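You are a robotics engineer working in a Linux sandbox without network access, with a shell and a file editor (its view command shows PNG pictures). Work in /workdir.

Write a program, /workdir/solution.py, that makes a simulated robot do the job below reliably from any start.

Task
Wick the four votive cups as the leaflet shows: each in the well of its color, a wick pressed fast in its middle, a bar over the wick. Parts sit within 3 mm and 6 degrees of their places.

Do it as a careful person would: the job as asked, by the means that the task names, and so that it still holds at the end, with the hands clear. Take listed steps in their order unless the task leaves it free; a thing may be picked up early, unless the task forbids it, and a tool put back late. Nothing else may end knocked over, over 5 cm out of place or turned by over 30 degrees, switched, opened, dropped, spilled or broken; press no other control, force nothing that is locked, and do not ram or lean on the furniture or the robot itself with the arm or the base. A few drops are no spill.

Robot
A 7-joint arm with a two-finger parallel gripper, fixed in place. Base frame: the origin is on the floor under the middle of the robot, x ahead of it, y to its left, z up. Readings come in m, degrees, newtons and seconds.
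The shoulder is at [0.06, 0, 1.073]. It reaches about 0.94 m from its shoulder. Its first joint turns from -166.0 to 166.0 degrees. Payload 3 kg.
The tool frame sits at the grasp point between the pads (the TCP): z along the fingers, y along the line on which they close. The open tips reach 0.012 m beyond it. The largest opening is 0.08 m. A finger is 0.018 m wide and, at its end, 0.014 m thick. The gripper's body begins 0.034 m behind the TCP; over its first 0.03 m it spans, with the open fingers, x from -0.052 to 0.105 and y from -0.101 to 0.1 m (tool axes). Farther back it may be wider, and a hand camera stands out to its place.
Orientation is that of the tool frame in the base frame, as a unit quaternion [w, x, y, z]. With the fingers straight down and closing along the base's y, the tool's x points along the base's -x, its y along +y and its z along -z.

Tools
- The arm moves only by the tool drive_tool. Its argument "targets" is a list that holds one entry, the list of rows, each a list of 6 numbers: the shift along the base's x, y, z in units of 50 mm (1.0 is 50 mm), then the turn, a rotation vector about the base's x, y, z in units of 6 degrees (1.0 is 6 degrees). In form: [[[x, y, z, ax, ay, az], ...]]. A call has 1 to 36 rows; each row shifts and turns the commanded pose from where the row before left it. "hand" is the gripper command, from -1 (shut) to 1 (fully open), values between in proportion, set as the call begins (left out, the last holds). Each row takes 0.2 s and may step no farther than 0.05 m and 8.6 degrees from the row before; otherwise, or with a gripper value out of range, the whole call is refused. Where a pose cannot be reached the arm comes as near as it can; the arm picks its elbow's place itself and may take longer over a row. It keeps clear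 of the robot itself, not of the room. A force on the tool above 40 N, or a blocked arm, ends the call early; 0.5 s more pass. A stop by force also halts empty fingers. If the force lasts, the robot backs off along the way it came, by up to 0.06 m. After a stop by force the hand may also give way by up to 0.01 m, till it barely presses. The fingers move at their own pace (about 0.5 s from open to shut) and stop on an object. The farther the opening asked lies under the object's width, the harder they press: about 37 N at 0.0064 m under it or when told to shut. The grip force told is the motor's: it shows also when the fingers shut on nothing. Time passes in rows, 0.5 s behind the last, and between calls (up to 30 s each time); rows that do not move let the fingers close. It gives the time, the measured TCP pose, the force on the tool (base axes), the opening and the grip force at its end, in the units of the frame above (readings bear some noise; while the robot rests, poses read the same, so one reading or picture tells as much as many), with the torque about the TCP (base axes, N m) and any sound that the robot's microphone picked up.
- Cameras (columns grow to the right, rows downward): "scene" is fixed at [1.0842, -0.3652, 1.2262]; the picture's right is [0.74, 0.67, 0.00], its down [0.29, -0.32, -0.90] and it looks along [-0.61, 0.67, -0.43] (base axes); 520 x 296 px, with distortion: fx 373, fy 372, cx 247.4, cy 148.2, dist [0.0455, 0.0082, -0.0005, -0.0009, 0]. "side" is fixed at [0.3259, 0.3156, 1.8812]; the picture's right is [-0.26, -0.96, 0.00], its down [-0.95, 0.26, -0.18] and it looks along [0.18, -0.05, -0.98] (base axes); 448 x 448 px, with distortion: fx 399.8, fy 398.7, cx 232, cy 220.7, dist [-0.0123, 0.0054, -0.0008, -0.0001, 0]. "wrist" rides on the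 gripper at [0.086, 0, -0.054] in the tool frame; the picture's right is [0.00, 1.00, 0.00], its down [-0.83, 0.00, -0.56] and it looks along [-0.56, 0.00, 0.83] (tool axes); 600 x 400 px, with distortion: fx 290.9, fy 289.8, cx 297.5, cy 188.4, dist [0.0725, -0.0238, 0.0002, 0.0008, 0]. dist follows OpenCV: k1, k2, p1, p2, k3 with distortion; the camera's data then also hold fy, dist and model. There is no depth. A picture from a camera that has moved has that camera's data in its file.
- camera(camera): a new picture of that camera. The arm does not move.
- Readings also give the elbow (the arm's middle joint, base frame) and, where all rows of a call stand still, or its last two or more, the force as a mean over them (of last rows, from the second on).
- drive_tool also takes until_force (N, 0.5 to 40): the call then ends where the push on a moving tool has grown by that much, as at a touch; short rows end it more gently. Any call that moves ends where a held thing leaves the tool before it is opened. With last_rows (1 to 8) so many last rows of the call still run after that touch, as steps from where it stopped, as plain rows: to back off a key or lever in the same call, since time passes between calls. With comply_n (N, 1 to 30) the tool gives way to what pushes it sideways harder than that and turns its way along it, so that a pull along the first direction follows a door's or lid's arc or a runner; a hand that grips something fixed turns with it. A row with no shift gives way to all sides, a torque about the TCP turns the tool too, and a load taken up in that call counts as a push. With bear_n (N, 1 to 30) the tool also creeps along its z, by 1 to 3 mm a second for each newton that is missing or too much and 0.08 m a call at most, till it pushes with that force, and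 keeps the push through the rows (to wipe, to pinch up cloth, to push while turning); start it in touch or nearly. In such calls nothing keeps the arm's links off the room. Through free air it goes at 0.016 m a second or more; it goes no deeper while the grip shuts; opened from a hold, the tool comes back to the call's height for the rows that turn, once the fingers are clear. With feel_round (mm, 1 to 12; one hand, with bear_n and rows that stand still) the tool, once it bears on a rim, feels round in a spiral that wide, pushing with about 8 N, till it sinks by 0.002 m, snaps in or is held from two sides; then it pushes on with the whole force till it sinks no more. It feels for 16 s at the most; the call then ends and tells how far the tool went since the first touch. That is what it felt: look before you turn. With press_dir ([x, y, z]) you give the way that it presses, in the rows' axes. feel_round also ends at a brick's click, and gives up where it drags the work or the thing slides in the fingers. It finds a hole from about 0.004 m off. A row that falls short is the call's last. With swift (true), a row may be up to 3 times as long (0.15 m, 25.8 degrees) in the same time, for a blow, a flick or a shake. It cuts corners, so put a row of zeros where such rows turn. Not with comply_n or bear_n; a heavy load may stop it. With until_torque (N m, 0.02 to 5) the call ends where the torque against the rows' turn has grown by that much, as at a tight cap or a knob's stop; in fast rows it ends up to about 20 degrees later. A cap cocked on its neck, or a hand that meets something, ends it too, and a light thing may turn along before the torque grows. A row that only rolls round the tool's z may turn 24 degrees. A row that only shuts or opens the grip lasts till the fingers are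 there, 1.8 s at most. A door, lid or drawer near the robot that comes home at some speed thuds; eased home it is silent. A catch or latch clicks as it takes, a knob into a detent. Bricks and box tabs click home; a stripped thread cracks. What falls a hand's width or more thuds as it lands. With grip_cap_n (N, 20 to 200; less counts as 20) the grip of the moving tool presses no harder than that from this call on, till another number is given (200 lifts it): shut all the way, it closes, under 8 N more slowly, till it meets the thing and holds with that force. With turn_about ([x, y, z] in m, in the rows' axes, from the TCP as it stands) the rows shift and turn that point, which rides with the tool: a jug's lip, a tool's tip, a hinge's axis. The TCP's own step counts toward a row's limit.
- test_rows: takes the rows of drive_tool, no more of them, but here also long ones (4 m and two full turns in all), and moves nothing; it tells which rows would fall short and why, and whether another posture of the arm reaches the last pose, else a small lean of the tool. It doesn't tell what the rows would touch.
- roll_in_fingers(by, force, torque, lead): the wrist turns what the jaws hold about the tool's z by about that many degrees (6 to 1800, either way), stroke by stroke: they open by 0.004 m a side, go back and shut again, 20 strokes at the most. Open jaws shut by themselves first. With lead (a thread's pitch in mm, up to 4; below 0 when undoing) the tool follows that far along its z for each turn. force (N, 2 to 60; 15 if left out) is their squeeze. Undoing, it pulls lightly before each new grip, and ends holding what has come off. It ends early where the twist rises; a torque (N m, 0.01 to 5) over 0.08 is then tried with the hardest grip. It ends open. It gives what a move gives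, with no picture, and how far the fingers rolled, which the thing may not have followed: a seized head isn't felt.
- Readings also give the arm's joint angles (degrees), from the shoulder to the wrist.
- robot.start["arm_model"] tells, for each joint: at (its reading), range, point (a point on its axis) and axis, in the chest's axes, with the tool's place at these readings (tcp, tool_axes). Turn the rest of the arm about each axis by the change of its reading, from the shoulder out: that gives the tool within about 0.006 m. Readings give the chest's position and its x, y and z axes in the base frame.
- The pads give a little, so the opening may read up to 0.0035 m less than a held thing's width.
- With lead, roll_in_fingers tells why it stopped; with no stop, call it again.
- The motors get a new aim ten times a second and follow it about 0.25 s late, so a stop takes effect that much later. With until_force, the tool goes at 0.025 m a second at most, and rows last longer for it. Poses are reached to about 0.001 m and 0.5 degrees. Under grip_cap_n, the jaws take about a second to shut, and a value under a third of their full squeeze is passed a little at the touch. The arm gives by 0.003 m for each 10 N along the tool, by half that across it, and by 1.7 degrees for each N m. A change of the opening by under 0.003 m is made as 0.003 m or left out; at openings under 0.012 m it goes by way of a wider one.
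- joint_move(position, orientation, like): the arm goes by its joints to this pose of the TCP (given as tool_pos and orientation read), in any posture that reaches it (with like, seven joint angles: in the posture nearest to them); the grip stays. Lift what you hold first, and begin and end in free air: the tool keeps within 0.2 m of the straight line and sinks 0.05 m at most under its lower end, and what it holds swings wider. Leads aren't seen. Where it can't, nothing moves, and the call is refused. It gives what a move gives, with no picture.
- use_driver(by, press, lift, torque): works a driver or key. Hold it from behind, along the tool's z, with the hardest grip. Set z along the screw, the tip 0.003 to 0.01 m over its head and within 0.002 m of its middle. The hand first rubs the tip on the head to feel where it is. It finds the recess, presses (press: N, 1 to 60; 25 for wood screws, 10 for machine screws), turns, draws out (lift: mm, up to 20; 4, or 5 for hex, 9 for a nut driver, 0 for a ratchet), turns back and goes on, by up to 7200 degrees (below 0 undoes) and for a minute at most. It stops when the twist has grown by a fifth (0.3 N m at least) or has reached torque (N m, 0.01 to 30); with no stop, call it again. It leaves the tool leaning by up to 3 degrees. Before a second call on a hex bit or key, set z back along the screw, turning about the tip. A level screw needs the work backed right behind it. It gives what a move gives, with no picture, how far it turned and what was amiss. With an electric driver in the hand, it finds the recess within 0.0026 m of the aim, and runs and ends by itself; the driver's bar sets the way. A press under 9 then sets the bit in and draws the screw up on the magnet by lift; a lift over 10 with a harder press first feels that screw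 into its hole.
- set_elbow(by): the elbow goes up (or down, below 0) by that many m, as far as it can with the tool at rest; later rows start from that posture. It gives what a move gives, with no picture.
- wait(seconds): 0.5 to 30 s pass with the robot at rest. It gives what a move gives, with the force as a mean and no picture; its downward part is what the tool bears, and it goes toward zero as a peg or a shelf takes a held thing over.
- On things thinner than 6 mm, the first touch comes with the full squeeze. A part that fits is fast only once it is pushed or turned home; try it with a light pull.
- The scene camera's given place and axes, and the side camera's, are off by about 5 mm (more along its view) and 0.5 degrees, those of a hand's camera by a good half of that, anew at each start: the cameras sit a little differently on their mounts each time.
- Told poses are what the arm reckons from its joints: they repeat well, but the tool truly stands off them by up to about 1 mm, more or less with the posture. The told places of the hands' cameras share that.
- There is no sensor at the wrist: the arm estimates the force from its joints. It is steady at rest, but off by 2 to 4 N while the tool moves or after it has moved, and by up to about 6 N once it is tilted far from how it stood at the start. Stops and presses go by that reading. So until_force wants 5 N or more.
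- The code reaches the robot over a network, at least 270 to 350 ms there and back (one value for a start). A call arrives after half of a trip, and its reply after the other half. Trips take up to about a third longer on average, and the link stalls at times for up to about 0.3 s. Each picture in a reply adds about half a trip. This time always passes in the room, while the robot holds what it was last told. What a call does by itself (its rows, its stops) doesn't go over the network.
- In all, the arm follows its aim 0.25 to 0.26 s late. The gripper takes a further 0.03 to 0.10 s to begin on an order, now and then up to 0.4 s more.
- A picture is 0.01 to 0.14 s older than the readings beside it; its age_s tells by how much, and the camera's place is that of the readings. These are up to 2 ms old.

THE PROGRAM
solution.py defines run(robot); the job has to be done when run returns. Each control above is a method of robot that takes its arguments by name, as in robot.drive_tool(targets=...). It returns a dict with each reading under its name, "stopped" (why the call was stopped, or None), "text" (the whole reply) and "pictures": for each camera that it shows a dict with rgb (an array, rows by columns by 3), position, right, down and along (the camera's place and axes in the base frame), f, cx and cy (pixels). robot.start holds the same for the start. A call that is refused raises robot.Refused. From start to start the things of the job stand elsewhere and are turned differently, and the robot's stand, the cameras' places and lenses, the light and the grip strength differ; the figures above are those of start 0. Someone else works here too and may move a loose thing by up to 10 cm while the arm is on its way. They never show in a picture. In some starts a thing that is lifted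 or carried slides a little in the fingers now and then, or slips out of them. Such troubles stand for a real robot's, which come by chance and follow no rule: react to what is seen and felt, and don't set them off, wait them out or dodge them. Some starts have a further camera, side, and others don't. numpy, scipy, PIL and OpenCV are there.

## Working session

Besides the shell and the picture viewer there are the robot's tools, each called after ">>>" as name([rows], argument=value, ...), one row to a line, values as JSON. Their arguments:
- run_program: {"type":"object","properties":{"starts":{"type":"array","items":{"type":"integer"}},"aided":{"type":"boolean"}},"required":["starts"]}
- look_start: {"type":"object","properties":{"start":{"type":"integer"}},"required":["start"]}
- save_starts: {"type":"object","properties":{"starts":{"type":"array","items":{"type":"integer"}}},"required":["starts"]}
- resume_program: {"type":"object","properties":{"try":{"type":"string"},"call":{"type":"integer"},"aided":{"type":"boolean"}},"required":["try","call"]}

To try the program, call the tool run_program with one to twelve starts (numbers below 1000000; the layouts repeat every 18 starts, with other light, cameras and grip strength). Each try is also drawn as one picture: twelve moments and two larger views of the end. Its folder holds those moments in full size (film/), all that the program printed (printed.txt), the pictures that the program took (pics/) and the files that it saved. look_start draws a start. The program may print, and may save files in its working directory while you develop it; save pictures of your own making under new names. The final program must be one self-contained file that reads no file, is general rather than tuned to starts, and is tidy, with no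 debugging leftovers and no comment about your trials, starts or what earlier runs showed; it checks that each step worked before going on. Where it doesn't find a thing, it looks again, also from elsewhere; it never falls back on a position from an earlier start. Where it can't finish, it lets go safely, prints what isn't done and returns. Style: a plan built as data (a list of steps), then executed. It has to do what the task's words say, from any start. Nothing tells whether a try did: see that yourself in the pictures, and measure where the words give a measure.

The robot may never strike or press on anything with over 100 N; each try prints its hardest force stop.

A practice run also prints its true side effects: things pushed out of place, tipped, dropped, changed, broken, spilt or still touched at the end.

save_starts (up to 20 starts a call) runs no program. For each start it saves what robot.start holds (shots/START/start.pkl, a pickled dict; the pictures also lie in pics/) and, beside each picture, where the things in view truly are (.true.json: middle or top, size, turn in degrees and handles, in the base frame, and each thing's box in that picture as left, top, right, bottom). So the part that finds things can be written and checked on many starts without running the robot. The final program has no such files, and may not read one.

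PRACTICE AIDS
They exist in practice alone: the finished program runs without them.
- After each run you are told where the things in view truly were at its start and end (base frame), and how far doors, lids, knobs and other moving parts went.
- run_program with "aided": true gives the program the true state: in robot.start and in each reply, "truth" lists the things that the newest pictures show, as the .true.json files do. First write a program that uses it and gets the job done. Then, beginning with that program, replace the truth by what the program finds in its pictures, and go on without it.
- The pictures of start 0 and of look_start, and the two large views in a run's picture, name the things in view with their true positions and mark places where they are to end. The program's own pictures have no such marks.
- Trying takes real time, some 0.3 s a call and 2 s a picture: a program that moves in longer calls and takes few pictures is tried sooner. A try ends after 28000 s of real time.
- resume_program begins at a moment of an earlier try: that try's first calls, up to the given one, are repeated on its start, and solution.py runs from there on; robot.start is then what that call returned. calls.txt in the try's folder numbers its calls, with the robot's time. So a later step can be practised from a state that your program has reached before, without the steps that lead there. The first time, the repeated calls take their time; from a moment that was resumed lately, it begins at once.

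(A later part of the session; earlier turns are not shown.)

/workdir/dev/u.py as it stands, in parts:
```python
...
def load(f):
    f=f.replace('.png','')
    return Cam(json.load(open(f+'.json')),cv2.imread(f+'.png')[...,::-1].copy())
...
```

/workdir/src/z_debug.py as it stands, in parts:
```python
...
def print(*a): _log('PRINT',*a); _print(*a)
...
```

>>> run_program(starts=[108,109,110,111,112,113,114,115,116,117,118,119], aided=true)

```text
start 108: the program ran to its end; ended at 2906 s after 2028 calls; force stops 0; side effects: vt wick1 on the floor; vt cup green on the floor; vt wick2 on the floor; vt bar2 on the floor; vt cup blue on the floor; vt cup red on the floor; picture: runs/042_start108/film.png
truly, at the start (base frame, m): pouring plate middle [0.602, 0.407, 0.75], turned 94.0 degrees; white votive cup middle [0.293, 0.68, 0.766], turned 23.0 degrees; votive wick middle [0.762, 0.277, 0.777], turned -44.0 degrees; centering bar middle [0.657, 0.154, 0.747], turned 17.0 degrees; green votive cup middle [0.422, 0.274, 0.766], turned -146.0 degrees; votive wick middle [0.798, 0.257, 0.777], turned -55.0 degrees; centering bar middle [0.862, 0.343, 0.747], turned 164.0 degrees; blue votive cup middle [0.44, 0.625, 0.766], turned -111.0 degrees; votive wick middle [0.838, 0.134, 0.777], turned -11.0 degrees; centering bar middle [0.725, 0.007, 0.747], turned 51.0 degrees; red votive cup middle [0.284, 0.474, 0.766], turned -29.0 degrees; votive wick middle [0.801, 0.091, 0.777], turned -57.0 degrees; centering bar middle [0.689, 0.107, 0.747], turned 54.0 degrees
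truly, at the end (base frame, m): pouring plate middle [0.602, 0.407, 0.75], turned 94.0 degrees; white votive cup middle [0.598, 0.277, 0.778], turned -48.0 degrees; votive wick middle [-0.094, -0.947, 0.005], turned -54.0 degrees; centering bar middle [-0.116, -0.932, 0.107], turned -147.0 degrees; green votive cup middle [0.336, -0.75, 0.027], turned -79.0 degrees; votive wick middle [0.242, -0.447, 0.005], turned -111.0 degrees; centering bar middle [0.216, -0.615, 0.007], turned 86.0 degrees; blue votive cup middle [0.946, 0.025, 0.028], turned -150.0 degrees; votive wick middle [0.597, 0.276, 0.795], turned 3.0 degrees; centering bar middle [0.598, 0.277, 0.806], turned -2.0 degrees; red votive cup middle [-0.304, -0.17, 0.028], turned -43.0 degrees; votive wick middle [0.319, -0.753, 0.027], turned -79.0 degrees; centering bar middle [0.175, -0.543, 0.007], turned 103.0 degrees
truly, parts that move: blue mailer right inner wall turns from 90 (shut) to 0 (open) degrees: 0 at the start, 0 to 0 on the way, 0 at the end; blue mailer right lid wing turns from 90 (shut) to 0 (open) degrees: 0 at the start, 0 to 0 on the way, 0 at the end; blue mailer right front ear turns from 90 (shut) to 0 (open) degrees: -0 at the start, -0 to -0 on the way, -0 at the end
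last look at the blue cup: the wick does not stand a light pull
last look at the green cup: the wick does not stand a light pull
last look at the white cup: the wick does not stand a light pull
last look at the white cup: the wick does not stand a light pull
last look at the white cup: the bar does not sit in its place
last look at the white cup: there is no bar that the hand can get at
Not done: last look at the white cup

start 109: the program ran to its end; ended at 1068 s after 591 calls; force stops 0; side effects: vt cup white on the floor; vt wick1 on the floor; vt bar1 on the floor; vt cup green on the floor; vt wick2 on the floor; vt cup blue on the floor; picture: runs/042_start109/film.png
truly, at the start (base frame, m): pouring plate middle [0.224, 0.479, 0.75], turned -130.0 degrees; white votive cup middle [0.128, 0.672, 0.766], turned -86.0 degrees; votive wick middle [0.578, 0.399, 0.777], turned -22.0 degrees; centering bar middle [0.453, 0.48, 0.747], turned -45.0 degrees; green votive cup middle [0.154, 0.803, 0.766], turned -5.0 degrees; votive wick middle [0.625, 0.368, 0.777], turned -28.0 degrees; centering bar middle [0.722, 0.366, 0.747], turned 42.0 degrees; blue votive cup middle [-0.039, 0.611, 0.766], turned -92.0 degrees; votive wick middle [0.593, 0.172, 0.777], turned -70.0 degrees; centering bar middle [0.425, 0.089, 0.747], turned 67.0 degrees; red votive cup middle [0.072, 0.534, 0.766], turned -33.0 degrees; votive wick middle [0.518, 0.182, 0.777], turned -34.0 degrees; centering bar middle [0.446, 0.202, 0.747], turned 10.0 degrees; leaflet middle [0.463, 0.701, 0.873], turned -36.0 degrees
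truly, at the end (base frame, m): pouring plate middle [0.224, 0.479, 0.75], turned -130.0 degrees; white votive cup middle [2.121, 1.133, 0.027], turned 28.0 degrees; votive wick middle [0.573, -0.38, 0.005], turned -179.0 degrees; centering bar middle [0.562, -0.159, 0.007], turned -115.0 degrees; green votive cup middle [0.956, -0.742, 0.027], turned -151.0 degrees; votive wick middle [1.411, -0.909, 0.005], turned -109.0 degrees; centering bar middle [-0.205, -0.61, 0.108], turned -2.0 degrees; blue votive cup middle [-0.859, -0.404, 0.034], turned 125.0 degrees; votive wick middle [0.964, -0.757, 0.028], turned -151.0 degrees; centering bar middle [1.193, -1.046, 0.007], turned -103.0 degrees; red votive cup middle [-15.133, -1.794, -59.998], turned -4.0 degrees; votive wick middle [2.13, 1.117, 0.027], turned 28.0 degrees; centering bar middle [0.415, -1.471, 0.008], turned -178.0 degrees
truly, parts that move: blue mailer right inner wall turns from 90 (shut) to 0 (open) degrees: 0 at the start, 0 to 0 on the way, 0 at the end
All four cups are wicked.

start 110: the program ran to its end; ended at 838 s after 491 calls; force stops 0; side effects: vt wick1 on the floor; vt bar1 on the floor; vt cup green on the floor; vt wick2 on the floor; vt bar2 on the floor; vt cup blue on the floor; picture: runs/042_start110/film.png
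truly, at the start (base frame, m): pouring plate middle [0.31, 0.586, 0.75], turned -139.0 degrees; white votive cup middle [0.185, 0.658, 0.766], turned -85.0 degrees; votive wick middle [0.48, 0.448, 0.777], turned 171.0 degrees; centering bar middle [0.407, 0.47, 0.747], turned 150.0 degrees; green votive cup middle [0.11, 0.576, 0.766], turned 19.0 degrees; votive wick middle [0.541, 0.441, 0.777], turned 87.0 degrees; centering bar middle [0.617, 0.508, 0.747], turned -142.0 degrees; blue votive cup middle [0.028, 0.644, 0.766], turned 163.0 degrees; votive wick middle [0.721, 0.342, 0.777], turned -60.0 degrees; centering bar middle [0.67, 0.463, 0.747], turned -103.0 degrees; red votive cup middle [0.109, 0.736, 0.766], turned 79.0 degrees; votive wick middle [0.693, 0.29, 0.777], turned -7.0 degrees; centering bar middle [0.518, 0.128, 0.747], turned 28.0 degrees
truly, at the end (base frame, m): pouring plate middle [0.31, 0.586, 0.75], turned -139.0 degrees; white votive cup middle [-10.813, -5.915, -59.996], turned -35.0 degrees; votive wick middle [0.508, -0.236, 0.005], turned -158.0 degrees; centering bar middle [0.288, -0.196, 0.007], turned -180.0 degrees; green votive cup middle [0.588, -0.749, 0.028], turned 108.0 degrees; votive wick middle [0.571, -0.754, 0.028], turned -73.0 degrees; centering bar middle [0.377, -0.541, 0.007], turned -87.0 degrees; blue votive cup middle [0.63, -0.172, 0.028], turned 97.0 degrees; votive wick middle [0.503, -0.589, 0.005], turned 168.0 degrees; centering bar middle [0.73, -1.764, 0.008], turned -126.0 degrees; red votive cup middle [0.382, -1.432, 0.028], turned -82.0 degrees; votive wick middle [0.399, -0.984, 0.005], turned -25.0 degrees; centering bar middle [0.442, -0.355, 0.007], turned 109.0 degrees
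truly, parts that move: blue mailer right inner wall turns from 90 (shut) to 0 (open) degrees: 0 at the start, 0 to 0 on the way, 0 at the end
red cup: the cup slipped out of the fingers
All four cups are wicked.

start 111: the program ran to its end; ended at 1939 s after 1289 calls; force stops 0; side effects: vt wick1 on the floor; vt bar1 on the floor; vt cup green on the floor; vt wick2 on the floor; vt bar2 on the floor; vt cup blue on the floor; picture: runs/042_start111/film.png
truly, at the start (base frame, m): pouring plate middle [0.444, 0.598, 0.75], turned 124.0 degrees; white votive cup middle [0.101, 0.637, 0.766], turned -91.0 degrees; votive wick middle [0.569, 0.375, 0.777], turned 154.0 degrees; centering bar middle [0.429, 0.342, 0.747], turned -171.0 degrees; green votive cup middle [0.254, 0.508, 0.766], turned -152.0 degrees; votive wick middle [0.694, 0.447, 0.777], turned -36.0 degrees; centering bar middle [0.666, 0.337, 0.747], turned -168.0 degrees; blue votive cup middle [0.228, 0.752, 0.766], turned -94.0 degrees; votive wick middle [0.741, 0.241, 0.777], turned -167.0 degrees; centering bar middle [0.66, 0.198, 0.747], turned -142.0 degrees; red votive cup middle [0.356, 0.409, 0.766], turned -79.0 degrees; votive wick middle [0.815, 0.212, 0.777], turned -158.0 degrees; centering bar middle [0.793, 0.305, 0.747], turned 82.0 degrees
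truly, at the end (base frame, m): pouring plate middle [0.444, 0.598, 0.75], turned 123.0 degrees; white votive cup middle [-10.715, -5.949, -59.998], turned -23.0 degrees; votive wick middle [0.402, -0.185, 0.005], turned -38.0 degrees; centering bar middle [0.546, -0.828, 0.007], turned -149.0 degrees; green votive cup middle [0.186, -0.592, 0.026], turned -42.0 degrees; votive wick middle [-0.09, -0.986, 0.005], turned 46.0 degrees; centering bar middle [0.075, 0.398, 0.007], turned -67.0 degrees; blue votive cup middle [0.992, 1.558, 0.027], turned 84.0 degrees; votive wick middle [1.01, 1.556, 0.027], turned 84.0 degrees; centering bar middle [0.249, -0.63, 0.007], turned -175.0 degrees; red votive cup middle [-14.936, -1.715, -59.996], turned -64.0 degrees; votive wick middle [1.152, 0.08, 0.005], turned 96.0 degrees; centering bar middle [0.72, -0.199, 0.007], turned -71.0 degrees
truly, parts that move: blue mailer right inner wall turns from 90 (shut) to 0 (open) degrees: 0 at the start, 0 to 0 on the way, 0 at the end
last look at the white cup: the wick does not stand a light pull
last look at the white cup: the wick does not stand a light pull
All four cups are wicked.

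start 112: the program ran to its end; ended at 3273 s after 2208 calls; force stops 0; side effects: vt bar1 on the floor; vt wick2 on the floor; vt cup white broken; picture: runs/042_start112/film.png
truly, at the start (base frame, m): pouring plate middle [0.011, 0.654, 0.75], turned 1.0 degrees; white votive cup middle [-0.153, 0.51, 0.766], turned 112.0 degrees; votive wick middle [0.274, 0.728, 0.777], turned 17.0 degrees; centering bar middle [0.361, 0.532, 0.747], turned 109.0 degrees; green votive cup middle [0.26, 0.593, 0.766], turned -113.0 degrees; votive wick middle [0.299, 0.528, 0.777], turned -14.0 degrees; centering bar middle [0.389, 0.724, 0.747], turned 25.0 degrees; blue votive cup middle [-0.057, 0.419, 0.766], turned 61.0 degrees; votive wick middle [0.439, 0.579, 0.777], turned 26.0 degrees; centering bar middle [0.433, 0.412, 0.747], turned 128.0 degrees; red votive cup middle [0.099, 0.507, 0.766], turned -19.0 degrees; votive wick middle [0.533, 0.517, 0.777], turned 75.0 degrees; centering bar middle [0.543, 0.405, 0.747], turned 93.0 degrees
truly, at the end (base frame, m): pouring plate middle [0.011, 0.654, 0.75], turned 1.0 degrees; white votive cup middle [-3.19, -11.924, -60.002], turned -6.0 degrees; votive wick middle [0.139, 0.668, 0.796], turned 31.0 degrees; centering bar middle [0.538, 0.072, 0.007], turned 77.0 degrees; green votive cup middle [-0.032, 0.664, 0.778], turned 4.0 degrees; votive wick middle [0.578, -0.275, 0.005], turned 11.0 degrees; centering bar middle [0.053, 0.665, 0.806], turned 79.0 degrees; blue votive cup middle [0.053, 0.665, 0.778], turned 47.0 degrees; votive wick middle [-0.033, 0.664, 0.796], turned 34.0 degrees; centering bar middle [-0.033, 0.665, 0.806], turned 78.0 degrees; red votive cup middle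 [0.14, 0.668, 0.778], turned -19.0 degrees; votive wick middle [0.053, 0.665, 0.795], turned 147.0 degrees; centering bar middle [0.302, 0.605, 0.748], turned -27.0 degrees
truly, parts that move: blue mailer right inner wall turns from 90 (shut) to 0 (open) degrees: 0 at the start, 0 to 0 on the way, 0 at the end
bar on the green cup: the bar slipped out of the fingers
bar on the red cup: there is no bar that the hand can get at
bar on the red cup: there is no bar that the hand can get at
bar on the red cup: there is no bar that the hand can get at
bar on the red cup: there is no bar that the hand can get at
last look at the blue cup: the wick does not stand a light pull
last look at the blue cup: the wick does not show above the bar
last look at the blue cup: the wick does not stand a light pull
last look at the blue cup: the bar does not sit in its place
last look at the green cup: the wick does not stand a light pull
last look at the green cup: the wick does not stand a light pull
last look at the green cup: the wick does not stand a light pull
last look at the green cup: the bar does not sit in its place
Not done: bar on the red cup, last look at the red cup, last look at the blue cup, last look at the green cup

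start 113: the program ran to its end; ended at 630 s after 383 calls; force stops 0; side effects: none; picture: runs/042_start113/film.png
truly, at the start (base frame, m): pouring plate middle [0.165, 0.588, 0.75], turned -165.0 degrees; white votive cup middle [-0.24, 0.633, 0.766], turned 113.0 degrees; votive wick middle [0.309, 0.722, 0.777], turned -15.0 degrees; centering bar middle [0.415, 0.501, 0.747], turned 90.0 degrees; green votive cup middle [-0.125, 0.729, 0.766], turned -5.0 degrees; votive wick middle [0.408, 0.68, 0.777], turned 7.0 degrees; centering bar middle [0.473, 0.764, 0.747], turned -55.0 degrees; blue votive cup middle [-0.301, 0.519, 0.766], turned 59.0 degrees; votive wick middle [0.408, 0.642, 0.777], turned -3.0 degrees; centering bar middle [0.468, 0.554, 0.747], turned -66.0 degrees; red votive cup middle [-0.085, 0.543, 0.766], turned -170.0 degrees; votive wick middle [0.456, 0.656, 0.777], turned -35.0 degrees; centering bar middle [0.518, 0.459, 0.747], turned 110.0 degrees
truly, at the end (base frame, m): pouring plate middle [0.165, 0.588, 0.75], turned -165.0 degrees; white votive cup middle [0.293, 0.61, 0.778], turned 98.0 degrees; votive wick middle [0.043, 0.545, 0.796], turned 101.0 degrees; centering bar middle [0.415, 0.501, 0.747], turned 90.0 degrees; green votive cup middle [0.21, 0.588, 0.778], turned -7.0 degrees; votive wick middle [0.127, 0.565, 0.795], turned 45.0 degrees; centering bar middle [0.473, 0.764, 0.747], turned -55.0 degrees; blue votive cup middle [0.127, 0.566, 0.778], turned 44.0 degrees; votive wick middle [0.292, 0.61, 0.795], turned 43.0 degrees; centering bar middle [0.468, 0.554, 0.747], turned -66.0 degrees; red votive cup middle [0.044, 0.544, 0.778], turned -169.0 degrees; votive wick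 middle [0.209, 0.588, 0.795], turned 45.0 degrees; centering bar middle [0.518, 0.459, 0.747], turned 110.0 degrees
truly, parts that move: blue mailer right inner wall turns from 90 (shut) to 0 (open) degrees: 0 at the start, 0 to 0 on the way, 0 at the end
wick in the white cup: the wick is not between the fingers
wick in the white cup: the wick is not between the fingers
wick in the white cup: the wick is not between the fingers
wick in the white cup: the wick is not between the fingers
wick in the green cup: the wick is not between the fingers
wick in the green cup: the wick is not between the fingers
wick in the green cup: the wick is not between the fingers
wick in the green cup: the wick is not between the fingers
wick in the blue cup: the wick is not between the fingers
wick in the blue cup: the wick is not between the fingers
wick in the blue cup: the wick is not between the fingers
wick in the blue cup: the wick is not between the fingers
wick in the red cup: the wick is not between the fingers
wick in the red cup: the wick is not between the fingers
wick in the red cup: the wick is not between the fingers
wick in the red cup: the wick is not between the fingers
Not done: wick in the white cup, wick in the green cup, wick in the blue cup, wick in the red cup, bar on the white cup, bar on the green cup, bar on the blue cup, bar on the red cup, last look at the red cup, last look at the blue cup, last look at the green cup, last look at the white cup

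start 114: the program ran to its end; ended at 794 s after 473 calls; force stops 0; side effects: vt wick3 on the floor; vt bar4 on the floor; vt cup red broken; picture: runs/042_start114/film.png
truly, at the start (base frame, m): pouring plate middle [0.263, 0.59, 0.75], turned 83.0 degrees; white votive cup middle [-0.205, 0.556, 0.766], turned -34.0 degrees; votive wick middle [0.433, 0.571, 0.777], turned -24.0 degrees; centering bar middle [0.118, 0.645, 0.747], turned -75.0 degrees; green votive cup middle [-0.121, 0.665, 0.766], turned -124.0 degrees; votive wick middle [0.381, 0.567, 0.777], turned -9.0 degrees; centering bar middle [0.437, 0.503, 0.747], turned 90.0 degrees; blue votive cup middle [-0.089, 0.494, 0.766], turned 103.0 degrees; votive wick middle [0.401, 0.728, 0.777], turned -13.0 degrees; centering bar middle [0.438, 0.63, 0.747], turned 12.0 degrees; red votive cup middle [0.007, 0.52, 0.766], turned -14.0 degrees; votive wick middle [0.453, 0.674, 0.777], turned 20.0 degrees; centering bar middle [0.549, 0.481, 0.747], turned 44.0 degrees
truly, at the end (base frame, m): pouring plate middle [0.263, 0.59, 0.75], turned 83.0 degrees; white votive cup middle [0.236, 0.464, 0.778], turned -161.0 degrees; votive wick middle [0.247, 0.549, 0.795], turned -64.0 degrees; centering bar middle [0.118, 0.645, 0.747], turned -75.0 degrees; green votive cup middle [0.246, 0.549, 0.778], turned 124.0 degrees; votive wick middle [0.257, 0.635, 0.796], turned -126.0 degrees; centering bar middle [0.437, 0.503, 0.747], turned 90.0 degrees; blue votive cup middle [0.257, 0.634, 0.778], turned 66.0 degrees; votive wick middle [0.504, -0.144, 0.005], turned 2.0 degrees; centering bar middle [0.438, 0.63, 0.747], turned 12.0 degrees; red votive cup middle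 [-9.202, -11.876, -60.001], turned -5.0 degrees; votive wick middle [0.236, 0.464, 0.795], turned -67.0 degrees; centering bar middle [0.22, 0.133, 0.007], turned -49.0 degrees
truly, parts that move: blue mailer right inner wall turns from 90 (shut) to 0 (open) degrees: 0 at the start, 0 to 0 on the way, 0 at the end
wick in the white cup: the wick is not between the fingers
wick in the white cup: the wick is not between the fingers
wick in the white cup: the wick is not between the fingers
wick in the white cup: the wick is not between the fingers
wick in the green cup: the wick is not between the fingers
wick in the green cup: the wick is not between the fingers
wick in the green cup: the wick is not between the fingers
wick in the green cup: the wick is not between the fingers
wick in the blue cup: the wick is not between the fingers
wick in the blue cup: the wick is not between the fingers
wick in the blue cup: the wick is not between the fingers
wick in the blue cup: the wick is not between the fingers
wick in the red cup: the wick is not between the fingers
wick in the red cup: the wick is not between the fingers
last look at the red cup: the wick is not between the fingers
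last look at the red cup: the wick is not between the fingers
last look at the red cup: the wick is not between the fingers
last look at the red cup: the wick is not between the fingers
Not done: wick in the white cup, wick in the green cup, wick in the blue cup, bar on the white cup, bar on the green cup, bar on the blue cup, last look at the red cup, last look at the blue cup, last look at the green cup, last look at the white cup

start 115: the program ran to its end; ended at 672 s after 378 calls; force stops 0; side effects: none; picture: runs/042_start115/film.png
truly, at the start (base frame, m): pouring plate middle [0.511, 0.427, 0.75], turned -45.0 degrees; white votive cup middle [0.393, 0.386, 0.766], turned -175.0 degrees; votive wick middle [0.703, 0.414, 0.777], turned -35.0 degrees; centering bar middle [0.681, 0.462, 0.747], turned -117.0 degrees; green votive cup middle [0.546, 0.564, 0.766], turned -4.0 degrees; votive wick middle [0.697, 0.285, 0.777], turned -52.0 degrees; centering bar middle [0.635, 0.204, 0.747], turned -75.0 degrees; blue votive cup middle [0.434, 0.716, 0.766], turned -163.0 degrees; votive wick middle [0.721, 0.335, 0.777], turned -59.0 degrees; centering bar middle [0.658, 0.088, 0.747], turned -101.0 degrees; red votive cup middle [0.163, 0.624, 0.766], turned 100.0 degrees; votive wick middle [0.707, 0.222, 0.777], turned -13.0 degrees; centering bar middle [0.756, 0.136, 0.747], turned 46.0 degrees
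truly, at the end (base frame, m): pouring plate middle [0.51, 0.426, 0.75], turned -46.0 degrees; white votive cup middle [0.429, 0.527, 0.778], turned -175.0 degrees; votive wick middle [0.428, 0.527, 0.795], turned -16.0 degrees; centering bar middle [0.681, 0.462, 0.747], turned -117.0 degrees; green votive cup middle [0.488, 0.466, 0.778], turned 175.0 degrees; votive wick middle [0.608, 0.343, 0.795], turned -16.0 degrees; centering bar middle [0.635, 0.204, 0.747], turned -75.0 degrees; blue votive cup middle [0.55, 0.404, 0.778], turned -178.0 degrees; votive wick middle [0.487, 0.466, 0.796], turned -15.0 degrees; centering bar middle [0.658, 0.088, 0.747], turned -101.0 degrees; red votive cup middle [0.608, 0.342, 0.778], turned 74.0 degrees; votive wick middle [0.55, 0.405, 0.795], turned 44.0 degrees; centering bar middle [0.756, 0.136, 0.747], turned 46.0 degrees
truly, parts that move: blue mailer right inner wall turns from 90 (shut) to 0 (open) degrees: 0 at the start, 0 to 0 on the way, 0 at the end
wick in the white cup: the wick is not between the fingers
wick in the white cup: the wick is not between the fingers
wick in the white cup: the wick is not between the fingers
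wick in the white cup: the wick is not between the fingers
wick in the green cup: the wick is not between the fingers
wick in the green cup: the wick is not between the fingers
wick in the green cup: the wick is not between the fingers
wick in the green cup: the wick is not between the fingers
wick in the blue cup: the wick is not between the fingers
wick in the blue cup: the wick is not between the fingers
wick in the blue cup: the wick is not between the fingers
wick in the blue cup: the wick is not between the fingers
wick in the red cup: the wick is not between the fingers
wick in the red cup: the wick is not between the fingers
wick in the red cup: the wick is not between the fingers
wick in the red cup: the wick is not between the fingers
Not done: wick in the white cup, wick in the green cup, wick in the blue cup, wick in the red cup, bar on the white cup, bar on the green cup, bar on the blue cup, bar on the red cup, last look at the red cup, last look at the blue cup, last look at the green cup, last look at the white cup

start 116: the program ran to its end; ended at 748 s after 410 calls; force stops 0; side effects: none; picture: runs/042_start116/film.png
truly, at the start (base frame, m): pouring plate middle [0.07, 0.605, 0.75], turned 32.0 degrees; white votive cup middle [-0.237, 0.749, 0.766], turned 43.0 degrees; votive wick middle [0.256, 0.78, 0.777], turned -15.0 degrees; centering bar middle [0.282, 0.592, 0.747], turned 105.0 degrees; green votive cup middle [-0.187, 0.563, 0.766], turned -122.0 degrees; votive wick middle [0.312, 0.759, 0.777], turned -26.0 degrees; centering bar middle [0.319, 0.481, 0.747], turned 119.0 degrees; blue votive cup middle [-0.305, 0.489, 0.766], turned 6.0 degrees; votive wick middle [0.389, 0.803, 0.777], turned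 -4.0 degrees; centering bar middle [0.366, 0.565, 0.747], turned -38.0 degrees; red votive cup middle [-0.272, 0.654, 0.766], turned 6.0 degrees; votive wick middle [0.365, 0.705, 0.777], turned -20.0 degrees; centering bar middle [0.463, 0.595, 0.747], turned -104.0 degrees; leaflet middle [0.106, 0.929, 0.873], turned -2.0 degrees
truly, at the end (base frame, m): pouring plate middle [0.07, 0.605, 0.75], turned 32.0 degrees; white votive cup middle [-0.047, 0.548, 0.778], turned 117.0 degrees; votive wick middle [0.1, 0.638, 0.795], turned 2.0 degrees; centering bar middle [0.282, 0.592, 0.747], turned 105.0 degrees; green votive cup middle [0.026, 0.593, 0.778], turned -91.0 degrees; votive wick middle [0.026, 0.592, 0.796], turned 62.0 degrees; centering bar middle [0.319, 0.481, 0.747], turned 119.0 degrees; blue votive cup middle [0.1, 0.638, 0.778], turned 7.0 degrees; votive wick middle [0.173, 0.683, 0.796], turned 122.0 degrees; centering bar middle [0.366, 0.565, 0.747], turned -38.0 degrees; red votive cup middle [0.172, 0.683, 0.778], turned 7.0 degrees; votive wick middle [-0.046, 0.547, 0.796], turned 62.0 degrees; centering bar middle [0.463, 0.595, 0.747], turned -104.0 degrees
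truly, parts that move: blue mailer right inner wall turns from 90 (shut) to 0 (open) degrees: 0 at the start, 0 to 0 on the way, 0 at the end
wick in the white cup: the wick is not between the fingers
wick in the white cup: the wick is not between the fingers
wick in the white cup: the wick is not between the fingers
wick in the white cup: the wick is not between the fingers
wick in the green cup: the wick is not between the fingers
wick in the green cup: the wick is not between the fingers
wick in the green cup: the wick is not between the fingers
wick in the green cup: the wick is not between the fingers
wick in the blue cup: the wick slipped out of the fingers
wick in the blue cup: the wick is not between the fingers
wick in the blue cup: the wick is not between the fingers
wick in the blue cup: the wick is not between the fingers
wick in the red cup: the wick is not between the fingers
wick in the red cup: the wick is not between the fingers
wick in the red cup: the wick is not between the fingers
wick in the red cup: the wick is not between the fingers
Not done: wick in the white cup, wick in the green cup, wick in the blue cup, wick in the red cup, bar on the white cup, bar on the green cup, bar on the blue cup, bar on the red cup, last look at the red cup, last look at the blue cup, last look at the green cup, last look at the white cup

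start 117: the program ran to its end; ended at 2165 s after 1287 calls; force stops 0; side effects: vt wick1 on the floor; vt wick2 on the floor; vt bar2 on the floor; vt cup blue on the floor; vt bar3 on the floor; vt cup red on the floor; picture: runs/042_start117/film.png
truly, at the start (base frame, m): pouring plate middle [0.341, 0.551, 0.75], turned -161.0 degrees; white votive cup middle [0.154, 0.75, 0.766], turned -28.0 degrees; votive wick middle [0.504, 0.486, 0.777], turned -151.0 degrees; centering bar middle [0.376, 0.355, 0.747], turned 65.0 degrees; green votive cup middle [0.094, 0.622, 0.766], turned 23.0 degrees; votive wick middle [0.515, 0.337, 0.777], turned -25.0 degrees; centering bar middle [0.435, 0.27, 0.747], turned 16.0 degrees; blue votive cup middle [0.034, 0.758, 0.766], turned 179.0 degrees; votive wick middle [0.572, 0.466, 0.777], turned -63.0 degrees; centering bar middle [0.635, 0.51, 0.747], turned -13.0 degrees; red votive cup middle [0.289, 0.768, 0.766], turned -89.0 degrees; votive wick middle [0.545, 0.304, 0.777], turned 144.0 degrees; centering bar middle [0.5, 0.245, 0.747], turned -162.0 degrees
truly, at the end (base frame, m): pouring plate middle [0.341, 0.551, 0.75], turned -161.0 degrees; white votive cup middle [0.466, 0.582, 0.778], turned -9.0 degrees; votive wick middle [0.478, -0.296, 0.038], turned -64.0 degrees; centering bar middle [0.466, 0.581, 0.806], turned 96.0 degrees; green votive cup middle [-12.298, -4.431, -59.99], turned 4.0 degrees; votive wick middle [0.726, -0.373, 0.005], turned 110.0 degrees; centering bar middle [0.673, -0.413, 0.008], turned -98.0 degrees; blue votive cup middle [0.462, -0.248, 0.026], turned -66.0 degrees; votive wick middle [0.466, 0.581, 0.796], turned -7.0 degrees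; centering bar middle [0.534, -0.358, 0.007], turned -130.0 degrees; red votive cup middle [0.488, -0.371, 0.036], turned -160.0 degrees; votive wick middle [0.616, -0.398, 0.005], turned 116.0 degrees; centering bar middle [0.604, -0.587, 0.008], turned -46.0 degrees
truly, parts that move: blue mailer right inner wall turns from 90 (shut) to 0 (open) degrees: 0 at the start, 0 to 0 on the way, 0 at the end
wick in the blue cup: the wick slipped out of the fingers
last look at the white cup: the wick does not stand a light pull
last look at the white cup: the bar does not sit in its place
last look at the white cup: there is no bar that the hand can get at
last look at the white cup: there is no bar that the hand can get at
Not done: last look at the white cup

start 118: the program ran to its end; ended at 1108 s after 621 calls; force stops 0; side effects: vt cup white on the floor; vt wick1 on the floor; vt wick2 on the floor; vt bar2 on the floor; vt wick3 on the floor; vt bar3 on the floor; picture: runs/042_start118/film.png
truly, at the start (base frame, m): pouring plate middle [0.378, 0.42, 0.75], turned -124.0 degrees; white votive cup middle [0.3, 0.601, 0.766], turned -44.0 degrees; votive wick middle [0.499, 0.205, 0.777], turned 46.0 degrees; centering bar middle [0.595, 0.359, 0.747], turned 33.0 degrees; green votive cup middle [0.2, 0.558, 0.766], turned -153.0 degrees; votive wick middle [0.579, 0.263, 0.777], turned -54.0 degrees; centering bar middle [0.65, 0.314, 0.747], turned 119.0 degrees; blue votive cup middle [0.199, 0.716, 0.766], turned 154.0 degrees; votive wick middle [0.709, 0.206, 0.777], turned -15.0 degrees; centering bar middle [0.603, 0.178, 0.747], turned -58.0 degrees; red votive cup middle [0.442, 0.266, 0.766], turned -133.0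 degrees; votive wick middle [0.769, 0.123, 0.777], turned -105.0 degrees; centering bar middle [0.564, 0.029, 0.747], turned -166.0 degrees
truly, at the end (base frame, m): pouring plate middle [0.378, 0.419, 0.75], turned -124.0 degrees; white votive cup middle [0.387, -0.549, 0.028], turned 32.0 degrees; votive wick middle [0.093, -1.269, 0.005], turned -15.0 degrees; centering bar middle [0.476, -0.277, 0.06], turned -48.0 degrees; green votive cup middle [-12.152, -4.644, -59.993], turned 169.0 degrees; votive wick middle [0.397, -0.272, 0.038], turned -51.0 degrees; centering bar middle [0.435, 0.058, 0.007], turned -56.0 degrees; blue votive cup middle [-13.567, -3.229, -59.994], turned 157.0 degrees; votive wick middle [2.213, 0.248, 0.005], turned -68.0 degrees; centering bar middle [0.559, -0.326, 0.007], turned -22.0 degrees; red votive cup middle [0.464, -0.275, 0.034], turned 79.0 degrees; votive wick middle [0.472, -0.276, 0.05], turned 35.0 degrees; centering bar middle [0.137, -1.311, 0.107], turned 155.0 degrees
truly, parts that move: blue mailer right inner wall turns from 90 (shut) to 0 (open) degrees: 0 at the start, 0 to 0 on the way, 0 at the end; blue mailer right back ear turns from 90 (shut) to 0 (open) degrees: 0 at the start, 0 to 0 on the way, 0 at the end; blue mailer right lid wing turns from 90 (shut) to 0 (open) degrees: 0 at the start, 0 to 0 on the way, 0 at the end
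bar on the white cup: the bar does not go down onto the cup
All four cups are wicked.

start 119: the program ran to its end; ended at 3186 s after 2081 calls; force stops 0; side effects: vt cup white on the floor; vt bar1 on the floor; vt wick2 on the floor; vt wick3 on the floor; vt bar3 on the floor; vt wick4 on the floor; picture: runs/042_start119/film.png
truly, at the start (base frame, m): pouring plate middle [0.128, 0.572, 0.75], turned -6.0 degrees; white votive cup middle [-0.07, 0.416, 0.766], turned -59.0 degrees; votive wick middle [0.335, 0.539, 0.777], turned 8.0 degrees; centering bar middle [0.312, 0.434, 0.747], turned -142.0 degrees; green votive cup middle [-0.122, 0.599, 0.766], turned -139.0 degrees; votive wick middle [0.413, 0.54, 0.777], turned -149.0 degrees; centering bar middle [0.369, 0.45, 0.747], turned 90.0 degrees; blue votive cup middle [-0.252, 0.621, 0.766], turned 95.0 degrees; votive wick middle [0.385, 0.703, 0.777], turned 5.0 degrees; centering bar middle [0.475, 0.659, 0.747], turned -62.0 degrees; red votive cup middle [0.131, 0.432, 0.766], turned -148.0 degrees; votive wick middle [0.394, 0.629, 0.777], turned 15.0 degrees; centering bar middle [0.476, 0.377, 0.747], turned 91.0 degrees
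truly, at the end (base frame, m): pouring plate middle [0.128, 0.572, 0.75], turned -6.0 degrees; white votive cup middle [0.458, -0.455, 0.028], turned -157.0 degrees; votive wick middle [0.256, 0.569, 0.795], turned 84.0 degrees; centering bar middle [0.467, 0.039, 0.008], turned 10.0 degrees; green votive cup middle [-5.257, -11.922, -59.996], turned -34.0 degrees; votive wick middle [0.527, 0.163, 0.006], turned 136.0 degrees; centering bar middle [0.256, 0.569, 0.806], turned 76.0 degrees; blue votive cup middle [-7.254, -11.97, -59.988], turned 73.0 degrees; votive wick middle [0.555, -0.529, 0.005], turned 59.0 degrees; centering bar middle [0.638, 0.211, 0.007], turned -45.0 degrees; red votive cup middle [0.257, 0.57, 0.778], turned -140.0 degrees; votive wick middle [0.574, -0.252, 0.005], turned -112.0 degrees; centering bar middle [0.442, -0.866, 0.107], turned 5.0 degrees
truly, parts that move: blue mailer right inner wall turns from 90 (shut) to 0 (open) degrees: 0 at the start, 0 to 0 on the way, 0 at the end
wick in the green cup: the wick is not between the fingers
wick in the green cup: the wick is not between the fingers
last look at the red cup: the wick does not stand a light pull
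last look at the red cup: the bar does not sit in its place
last look at the red cup: there is no bar that the hand can get at
last look at the red cup: there is no bar that the hand can get at
last look at the blue cup: the wick does not stand a light pull
last look at the blue cup: the wick does not stand a light pull
last look at the blue cup: the wick does not stand a light pull
last look at the blue cup: the wick does not stand a light pull
Not done: last look at the red cup, last look at the blue cup
```

```bash
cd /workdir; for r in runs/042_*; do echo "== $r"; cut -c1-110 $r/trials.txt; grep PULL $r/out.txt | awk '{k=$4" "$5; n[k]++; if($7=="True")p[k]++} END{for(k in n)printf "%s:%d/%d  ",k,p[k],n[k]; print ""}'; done
```

```text
== runs/042_start108
["green", true, true, [106, [0.398, -0.298, 1.059]], [107, [0.409, -0.285, 1.054]], ["green votive cup", [0.59
["blue", true, true, [108, [0.399, -0.298, 1.059]], [108, [0.409, -0.284, 1.054]], ["blue votive cup", [0.586,
["red", true, true, [108, [0.398, -0.299, 1.058]], [108, [0.409, -0.286, 1.053]], ["red votive cup", [0.58, 0.
blue True:1/43  green True:1/61  white False:1/1  red True:1/2  red False:1/1  green False:1/1  white True:0/66  blue False:1/3  
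== runs/042_start109
["white", true, true, [108, [0.508, -0.056, 1.057]], [108, [0.509, -0.039, 1.051]], ["white votive cup", [0.31
["green", true, true, [108, [0.507, -0.056, 1.059]], [108, [0.508, -0.039, 1.054]], ["green votive cup", [0.26
["blue", true, true, [108, [0.507, -0.056, 1.057]], [108, [0.507, -0.039, 1.052]], ["blue votive cup", [0.206,
["red", false, true, [108, [0.508, -0.056, 1.058]], [107, [0.509, -0.034, 1.048]], ["red votive cup", [0.15, 0
blue True:1/2  green True:1/3  white False:1/4  red True:1/4  red False:1/2  green False:1/3  white True:1/1  blue False:1/1  
== runs/042_start110
["white", true, true, [108, [0.502, -0.088, 1.056]], [108, [0.504, -0.072, 1.051]], ["white votive cup", [0.41
["green", true, true, [108, [0.502, -0.088, 1.058]], [108, [0.504, -0.071, 1.053]], ["green votive cup", [0.35
["blue", true, true, [108, [0.501, -0.088, 1.059]], [108, [0.503, -0.071, 1.054]], ["blue votive cup", [0.285,
["red", true, true, [108, [0.502, -0.091, 1.058]], [108, [0.504, -0.074, 1.053]], ["red votive cup", [0.22, 0.
blue True:1/2  green True:1/1  white False:1/1  red True:1/1  red False:1/1  green False:1/1  white True:1/2  blue False:1/1  
== runs/042_start111
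["white", true, true, [108, [0.48, -0.16, 1.058]], [108, [0.486, -0.144, 1.053]], ["white votive cup", [0.504,
["green", true, true, [108, [0.481, -0.161, 1.057]], [108, [0.486, -0.145, 1.052]], ["green votive cup", [0.45
["blue", true, true, [108, [0.482, -0.158, 1.057]], [108, [0.487, -0.142, 1.052]], ["blue votive cup", [0.409,
["red", true, true, [108, [0.481, -0.159, 1.057]], [108, [0.486, -0.143, 1.052]], ["red votive cup", [0.362, 0
blue True:1/3  green True:1/1  white False:1/1  red True:1/2  red False:1/1  green False:1/3  white True:1/84  blue False:1/3  
== runs/042_start112
["white", false, true, [108, [0.493, 0.125, 1.059]], [105, [0.486, 0.146, 1.049]], ["white votive cup", [-0.11
blue True:0/66  green True:0/99  white False:1/4  red False:1/1  green False:1/1  white True:1/3  blue False:1/7  
== runs/042_start113

== runs/042_start114
["red", false, true, [108, [0.507, -0.057, 1.057]], [106, [0.509, -0.035, 1.048]], ["red votive cup", [0.267, 
red False:1/2  
== runs/042_start115

== runs/042_start116

== runs/042_start117
["green", true, true, [109, [0.495, -0.119, 1.059]], [109, [0.498, -0.102, 1.054]], ["green votive cup", [0.38
["blue", true, true, [108, [0.496, -0.119, 1.058]], [108, [0.499, -0.102, 1.052]], ["blue votive cup", [0.305,
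["red", true, true, [108, [0.496, -0.118, 1.057]], [108, [0.5, -0.101, 1.052]], ["red votive cup", [0.223, 0.4
blue True:1/4  green True:1/3  white False:1/2  red True:1/2  red False:1/1  green False:1/5  white True:0/33  blue False:1/6  
== runs/042_start118
["white", true, true, [107, [0.467, -0.194, 1.057]], [107, [0.474, -0.179, 1.052]], ["white votive cup", [0.46
["green", true, true, [108, [0.468, -0.194, 1.06]], [108, [0.473, -0.178, 1.055]], ["green votive cup", [0.412
["blue", true, true, [107, [0.468, -0.193, 1.058]], [107, [0.474, -0.177, 1.052]], ["blue votive cup", [0.364,
["red", true, true, [108, [0.467, -0.193, 1.058]], [108, [0.474, -0.178, 1.053]], ["red votive cup", [0.316, 0
blue True:1/3  green True:1/2  white False:2/5  red True:1/2  red False:1/1  green False:1/2  white True:1/5  blue False:1/1  
== runs/042_start119
["white", true, true, [108, [0.51, 0.039, 1.056]], [108, [0.506, 0.056, 1.051]], ["white votive cup", [0.001, 
["green", true, true, [108, [0.51, 0.039, 1.055]], [108, [0.507, 0.055, 1.049]], ["green votive cup", [0.086, 
["blue", false, true, [108, [0.51, 0.04, 1.059]], [105, [0.508, 0.061, 1.049]], ["blue votive cup", [0.172, 0.
blue True:0/132  green True:1/1  white False:1/1  red True:0/33  red False:1/1  green False:1/6  white True:1/4  blue False:1/1  
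```

```bash
cd /workdir && grep -n -A22 "> fix_wick white" runs/042_start113/out.txt | sed -n 1,70p | cut -c1-200; grep -n "grip_cap\|cap" runs/042_start113/calls.txt | head -5 | cut -c1-300
```

```text
98: 224.3 #118 > fix_wick white
99- 224.3 #118   > approach <wick  [0.408 0.641 0.74  0.   ] s0.91 m0> <g 60 t0 a0 w0.0024>
100- 228.4 #120     m wick q0.94 d [-0.1  0.6 -0.   0.   0.2  0.3] tool [ -0.5  -0.4 166.8] err [-0.2 -0.7 -0. ] tilt 0
101- 231.3 #122     m wick q0.82 d [ 0.1 -0.1 -0.   0.   0.   0.1] tool [ -0.5  -1.2 101.8] err [-0.1 -0.8 -0. ] tilt 0
102- 236.3 #125     m wick q0.72 d [-0.1  0.2  0.   0.   0.  -0. ] tool [-0.4 -0.2 67. ] err [-0.3 -0.6  0. ] tilt 0
103- 236.3 #125   < approach -> True
104- 239.8 #127   = pick_up <wick  [0.4077 0.6414 0.74   0.    ] s0.91 m0> <g 60 t0 a0 w0.0024> -> True
105- 244.2 #129   m plate q0.87 d [-0.5 -0.2  0.1  0.   0.   0. ] tool  err [0.1 0.1 0.9] tilt 0
106- 244.2 #129   > line_up  0.0012
107- 244.2 #130     m wick q0.63 d [ 0.1  0.5  0.6  0.   0.1 -0.2] tool [ 0.1 -0.1 66.6] err [ 0.6 -0.6  1. ] tilt 0
108- 244.2 #130     m rim q0.85 d [-0.1  0.7  0.1  0.   0.  -0. ] tool [-0.5  0.6 85.5] err [-0.2 -0.1  0.1] tilt 0
109- 246.3 #131   < line_up -> [ 0.2936  0.6094  0.823   0.      0.1004 -0.2173]
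110- 256.0 #137   m plate q0.89 d [ 0.1  0.2  0.1 -0.   0.   0. ] tool  err [0.1 0.4 1. ] tilt 0
111- 256.0 #137   > wick_offset white
112- 258.1 #139     m rim q0.95 d [-0.1  0.7  0.1  0.   0.1  0. ] tool [-0.4 39.9 68.8] err [-0.1  0.1  0.1] tilt 0
113- 260.6 #141     m rim q0.94 d [-0.1  0.6  0.3  0.   0.1 -0.1] tool [  0.1 -40.2  67.8] err [-0.2 -0.   0.3] tilt 0
114- 260.6 #141   < wick_offset -> [-0.0007  0.0014  0.    ]
115- 262.7 #143   m rim q0.85 d [0.  0.7 0.1 0.  0.1 0.1] tool [-0.6 -0.1 55.6] err [-0.  -0.   0.1] tilt 0
116- 262.7 #143   > press_and_pull white [0.2923 0.6114 0.833 ] 1.5000
117- 268.1 #145 PRINT wick in the white cup: the wick is not between the fingers
118: 271.7 #147 > fix_wick white
119- 273.5 #149   m plate q0.88 d [ 0.   0.2  0.1 -0.   0.   0. ] tool  err [0.2 0.5 1.1] tilt 0
120- 273.5 #149   > wick_offset white
121- 275.6 #151     m rim q0.94 d [-0.1  0.6  0.2  0.   0.1 -0. ] tool [ 0.6 40.  68.1] err [-0.1 -0.   0.2] tilt 0
122- 277.8 #153     m rim q0.94 d [-0.1  0.5  0.4  0.   0.  -0.1] tool [ -0.2 -39.6  67.7] err [-0.1 -0.   0.4] tilt 0
123- 277.8 #153   < wick_offset -> [-0.0009  0.0011  0.    ]
124- 279.9 #155   m rim q0.87 d [0.  0.6 0.1 0.  0.1 0.1] tool [-0.1  0.2 56.3] err [ 0.  -0.   0.1] tilt 0
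125- 279.9 #155   > press_and_pull white [0.2921 0.6111 0.833 ] 1.5000
126- 285.1 #157 PRINT wick in the white cup: the wick is not between the fingers
127: 288.8 #159 > fix_wick white
128- 290.6 #161   m plate q0.84 d [ 0.2 -0.4  0.   0.   0.   0. ] tool  err [0.4 0.1 1.1] tilt 0
129- 290.6 #161   > wick_offset white
130- 292.6 #163     m rim q0.93 d [-0.2  1.1  0.2  0.   0.   0. ] tool [-0.8 39.6 68.4] err [-0.   0.2  0.2] tilt 0
131- 294.9 #165     m rim q0.91 d [-0.4  0.8  0.4  0.   0.1 -0.1] tool [ -0.3 -39.7  67.8] err [-0.2 -0.1  0.4] tilt 0
132- 294.9 #165   < wick_offset -> [-0.001   0.0011  0.    ]
133- 297.0 #167   m rim q0.88 d [-0.2  0.8  0.2  0.   0.1  0.1] tool [-0.6 -0.3 56.1] err [-0.  -0.   0.2] tilt 0
134- 297.0 #167   > press_and_pull white [0.292  0.6111 0.833 ] 1.5000
135- 302.4 #169 PRINT wick in the white cup: the wick is not between the fingers
136: 306.0 #171 > fix_wick white
137- 307.8 #173   m plate q0.89 d [-0.1  0.2  0.  -0.   0.   0. ] tool  err [0.2 0.3 1.1] tilt 0
138- 307.8 #173   > wick_offset white
139- 309.8 #175     m rim q0.94 d [-0.2  0.7  0.1  0.  -0.  -0. ] tool [-1.2 39.8 67.9] err [-0.2 -0.   0.1] tilt 0
140- 312.1 #177     m rim q0.93 d [-0.2  0.7  0.4  0.   0.1 -0.1] tool [ -0.3 -40.3  68.3] err [-0.1  0.   0.4] tilt 0
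141- 312.1 #177   < wick_offset -> [-0.0009  0.0011  0.    ]
142- 314.1 #179   m rim q0.86 d [-0.3  0.8  0.1  0.   0.1  0.1] tool [-0.9  0.6 56.1] err [-0.2  0.1  0.1] tilt 0
143- 314.1 #179   > press_and_pull white [0.2919 0.6113 0.833 ] 1.5000
144- 319.4 #181 PRINT wick in the white cup: the wick is not between the fingers
145- 323.0 #183 > fix_wick green
146- 323.0 #183   > approach <wick  [0.4561 0.6563 0.74   0.    ] s0.89 m0> <g 15 t0 a0 w0.0024>
147- 327.1 #185     m wick q0.87 d [-0.3  0.2 -0.   0.   0.1  0. ] tool [  0.1  -0.6 167. ] err [-0.3  0.3 -0. ] tilt 0
148- 329.9 #187     m wick q0.68 d [-0.3  0.2 -0.   0.   0.2  0. ] tool [  1.   -0.4 101.6] err [-0.6  0.5 -0. ] tilt 0
149- 335.0 #190     m wick q0.69 d [ 0.5 -0.5 -0.   0.  -0.2 -0. ] tool [-0.2 -1.9 67.5] err [-0.1  0.  -0. ] tilt 0
150- 335.0 #190   < approach -> True
151- 338.5 #192   = pick_up <wick  [0.4559 0.656  0.74   0.    ] s0.90 m0> <g 15 t0 a0 w0.0024> -> True
152- 344.1 #194   m plate q0.91 d [-0.   0.1 -0.2  0.   0.   0. ] tool [-12.1  43.5 129.2] err [0.2 0.4 0.9] tilt 0
153- 344.1 #194   > line_up  0.0012
154- 344.1 #195     m wick q0.70 d [ 0.4 -0.6  0.1  0.   0.   0. ] tool [ 0.9  0.1 67.4] err [0.4 0.2 0.9] tilt 1
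155- 344.1 #195     m rim q0.93 d [ 0.8  1.   0.   0.  -0.  -0. ] tool [-0.5 -0.5 86.3] err [0.6 0.6 0. ] tilt 0
156- 346.2 #197     m wick q0.67 d [ 0.2 -0.7 -0.7  0.   0.   0. ] tool [ 0.7  0.1 67.9] err [0.7 0.5 0.4] tilt 1
157- 346.2 #197     m rim q0.93 d [ 0.7  0.9  0.   0.  -0.  -0.1] tool [ 1.4  0.6 86.2] err [0.5 0.6 0. ] tilt 0
158- 347.9 #198   < line_up -> [0.2107 0.5895 0.8224 0.     0.0151 0.0213]
```

```bash
cd /workdir && grep PULL runs/042_start109/out.txt | cut -c1-100; echo; grep PULL runs/042_start112/out.txt | grep "white" | cut -c1-100; echo; grep -h PULL runs/042_*/out.txt | awk '{r=$7; z=$9; gsub(/\]/,"",z); n[r" "z" bar="$5]++} END{for(k in n)print k,n[k]}' | sort; head -c 1500 runs/042_start113/calls.txt; sed -n 143,147p runs/042_start113/calls.txt | cut -c1-400
```

```text
 329.4 #165   PULL white False 1.5 False [0.752, 0.752]
 339.2 #172   PULL white False 2 False [0.752, 0.752]
 350.7 #180   PULL white False 1.5 False [0.752, 0.752]
 360.4 #187   PULL white False 2.5 True [0.752, 0.754]
 418.6 #220   PULL green False 1.5 False [0.752, 0.752]
 428.6 #227   PULL green False 2 False [0.752, 0.754]
 440.2 #235   PULL green False 1.5 True [0.752, 0.754]
 502.8 #272   PULL blue False 1.5 True [0.752, 0.755]
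 561.9 #306   PULL red False 1.5 False [0.752, 0.754]
 571.8 #313   PULL red False 2 True [0.752, 0.754]
 785.8 #432 PULL red True 0 False [0.752, 0.752]
 797.0 #440 PULL red True 1.5 False [0.752, 0.754]
 808.5 #448 PULL red True 2 False [0.752, 0.752]
 819.9 #456 PULL red True 1.5 True [0.752, 0.752]
 849.3 #477 PULL blue True 0 False [0.752, 0.755]
 860.9 #485 PULL blue True 1.5 True [0.752, 0.754]
 890.1 #506 PULL green True 0 False [0.752, 0.752]
 901.5 #514 PULL green True 1.5 False [0.752, 0.752]
 913.1 #522 PULL green True 2 True [0.752, 0.754]
 942.8 #543 PULL white True 0 True [0.752, 0.755]

 245.4 #137   PULL white False 1.5 False [0.752, 0.752]
 255.0 #144   PULL white False 2 False [0.752, 0.752]
 265.8 #152   PULL white False 1.5 False [0.752, 0.752]
 275.1 #159   PULL white False 2.5 True [0.752, 0.755]
3209.1 #2173 PULL white True 0 False [0.752, 0.752]
3221.7 #2182 PULL white True 1.5 False [0.752, 0.752]
3233.0 #2190 PULL white True 2 True [0.752, 0.752]

False 0.752 bar=False 39
False 0.752 bar=True 643
False 0.754 bar=False 2
False 0.754 bar=True 1
False 0.755 bar=True 1
True 0.752 bar=True 2
True 0.753 bar=True 1
True 0.754 bar=False 16
True 0.754 bar=True 13
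True 0.755 bar=False 18
True 0.755 bar=True 9
1 3.5 s drive_tool
2 3.8 s camera
3 6.3 s drive_tool
4 6.6 s camera
5 9.1 s drive_tool
6 9.4 s camera
7 12.0 s drive_tool
8 12.3 s camera
9 17.1 s drive_tool
10 17.4 s camera
11 19.7 s drive_tool
12 20.0 s camera
13 28.6 s drive_tool
14 28.9 s camera
15 33.0 s drive_tool
16 33.3 s camera
17 37.5 s drive_tool
18 37.8 s camera
19 42.0 s drive_tool
20 42.2 s camera
21 53.5 s drive_tool
22 53.8 s camera
23 56.1 s drive_tool
24 56.4 s camera
25 57.8 s drive_tool
26 61.2 s drive_tool
27 61.5 s camera
28 63.2 s drive_tool
29 64.6 s drive_tool
30 72.6 s drive_tool
31 72.9 s camera
32 75.1 s drive_tool
33 75.4 s camera
34 78.2 s drive_tool
35 79.8 s drive_tool
36 81.7 s drive_tool
37 84.2 s drive_tool
38 84.5 s camera
39 88.7 s drive_tool
40 89.0 s camera
41 91.4 s drive_tool
42 91.7 s camera
43 93.9 s drive_tool
44 95.9 s drive_tool
45 96.2 s camera
46 99.0 s drive_tool
47 99.3 s camera
48 101.7 s drive_tool
49 102.0 s camera
50 103.4 s drive_tool
51 106.8 s drive_tool
52 107.1 s camera
53 108.8 s drive_tool
54 110.2 s drive_tool
55 115.2 s drive_tool
56 117.6 s drive_tool
57 119.2 s drive_tool
58 121.7 s drive_tool
59 123.8 s drive_tool
60 124.1 s camera
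61 126.6 s drive_tool
62 126.8 s camera
63 128.2 s drive_tool
64 131.7 s drive_tool
65 132.0 s camera
66 133.8 s drive_tool
67 135.2 s drive_tool
68 141.6 s drive_tool
69 141.9 s camera
70 144.1 s drive_tool
71 144.3 s camera
72 147.2 s drive_tool
73 148.8 s drive_tool
74 150.8 s drive_tool
75 153.2 s drive_tool
76 153.4 s camera
77143 262.9 s camera
144 265.1 s drive_tool
145 268.1 s drive_tool
146 269.7 s drive_tool
147 271.7 s drive_tool
```

```bash
cd /workdir && python3 - <<'E'
import json,glob,numpy as np
for r in sorted(glob.glob('runs/042_*')):
    L=json.load(open(r+'/log.json'))
    o=[(l['opening'],l['tool_pos'][2]) for l in L if l['opening']<0.004]
    a=[x[0] for x in o if 0.837<x[1]<0.845]; b=[x[0] for x in o if x[1]>0.86]
    print(r,'tip',np.unique(np.round(np.array(a)*1000,1),return_counts=True),'carry',np.unique(np.round(np.array(b)*1000,1)))
E
```

```text
runs/042_start108 tip (array([1.4, 1.8]), array([355,   1])) carry [2.1]
runs/042_start109 tip (array([1.3]), array([40])) carry [2.]
runs/042_start110 tip (array([1.4]), array([20])) carry [2.2]
runs/042_start111 tip (array([1.4, 1.6]), array([128,  68])) carry [2.1]
runs/042_start112 tip (array([1.1, 1.2, 1.3]), array([  1, 309,  52])) carry [1.6 1.9]
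runs/042_start113 tip (array([], dtype=float64), array([], dtype=int64)) carry [1.8 2.1]
runs/042_start114 tip (array([1.2]), array([4])) carry [2.]
runs/042_start115 tip (array([], dtype=float64), array([], dtype=int64)) carry [1.9]
runs/042_start116 tip (array([], dtype=float64), array([], dtype=int64)) carry [1.9]
runs/042_start117 tip (array([1.3]), array([112])) carry [1.8 2. ]
runs/042_start118 tip (array([1.4]), array([42])) carry [2.]
runs/042_start119 tip (array([1.1, 1.5]), array([  1, 357])) carry [1.9]
```

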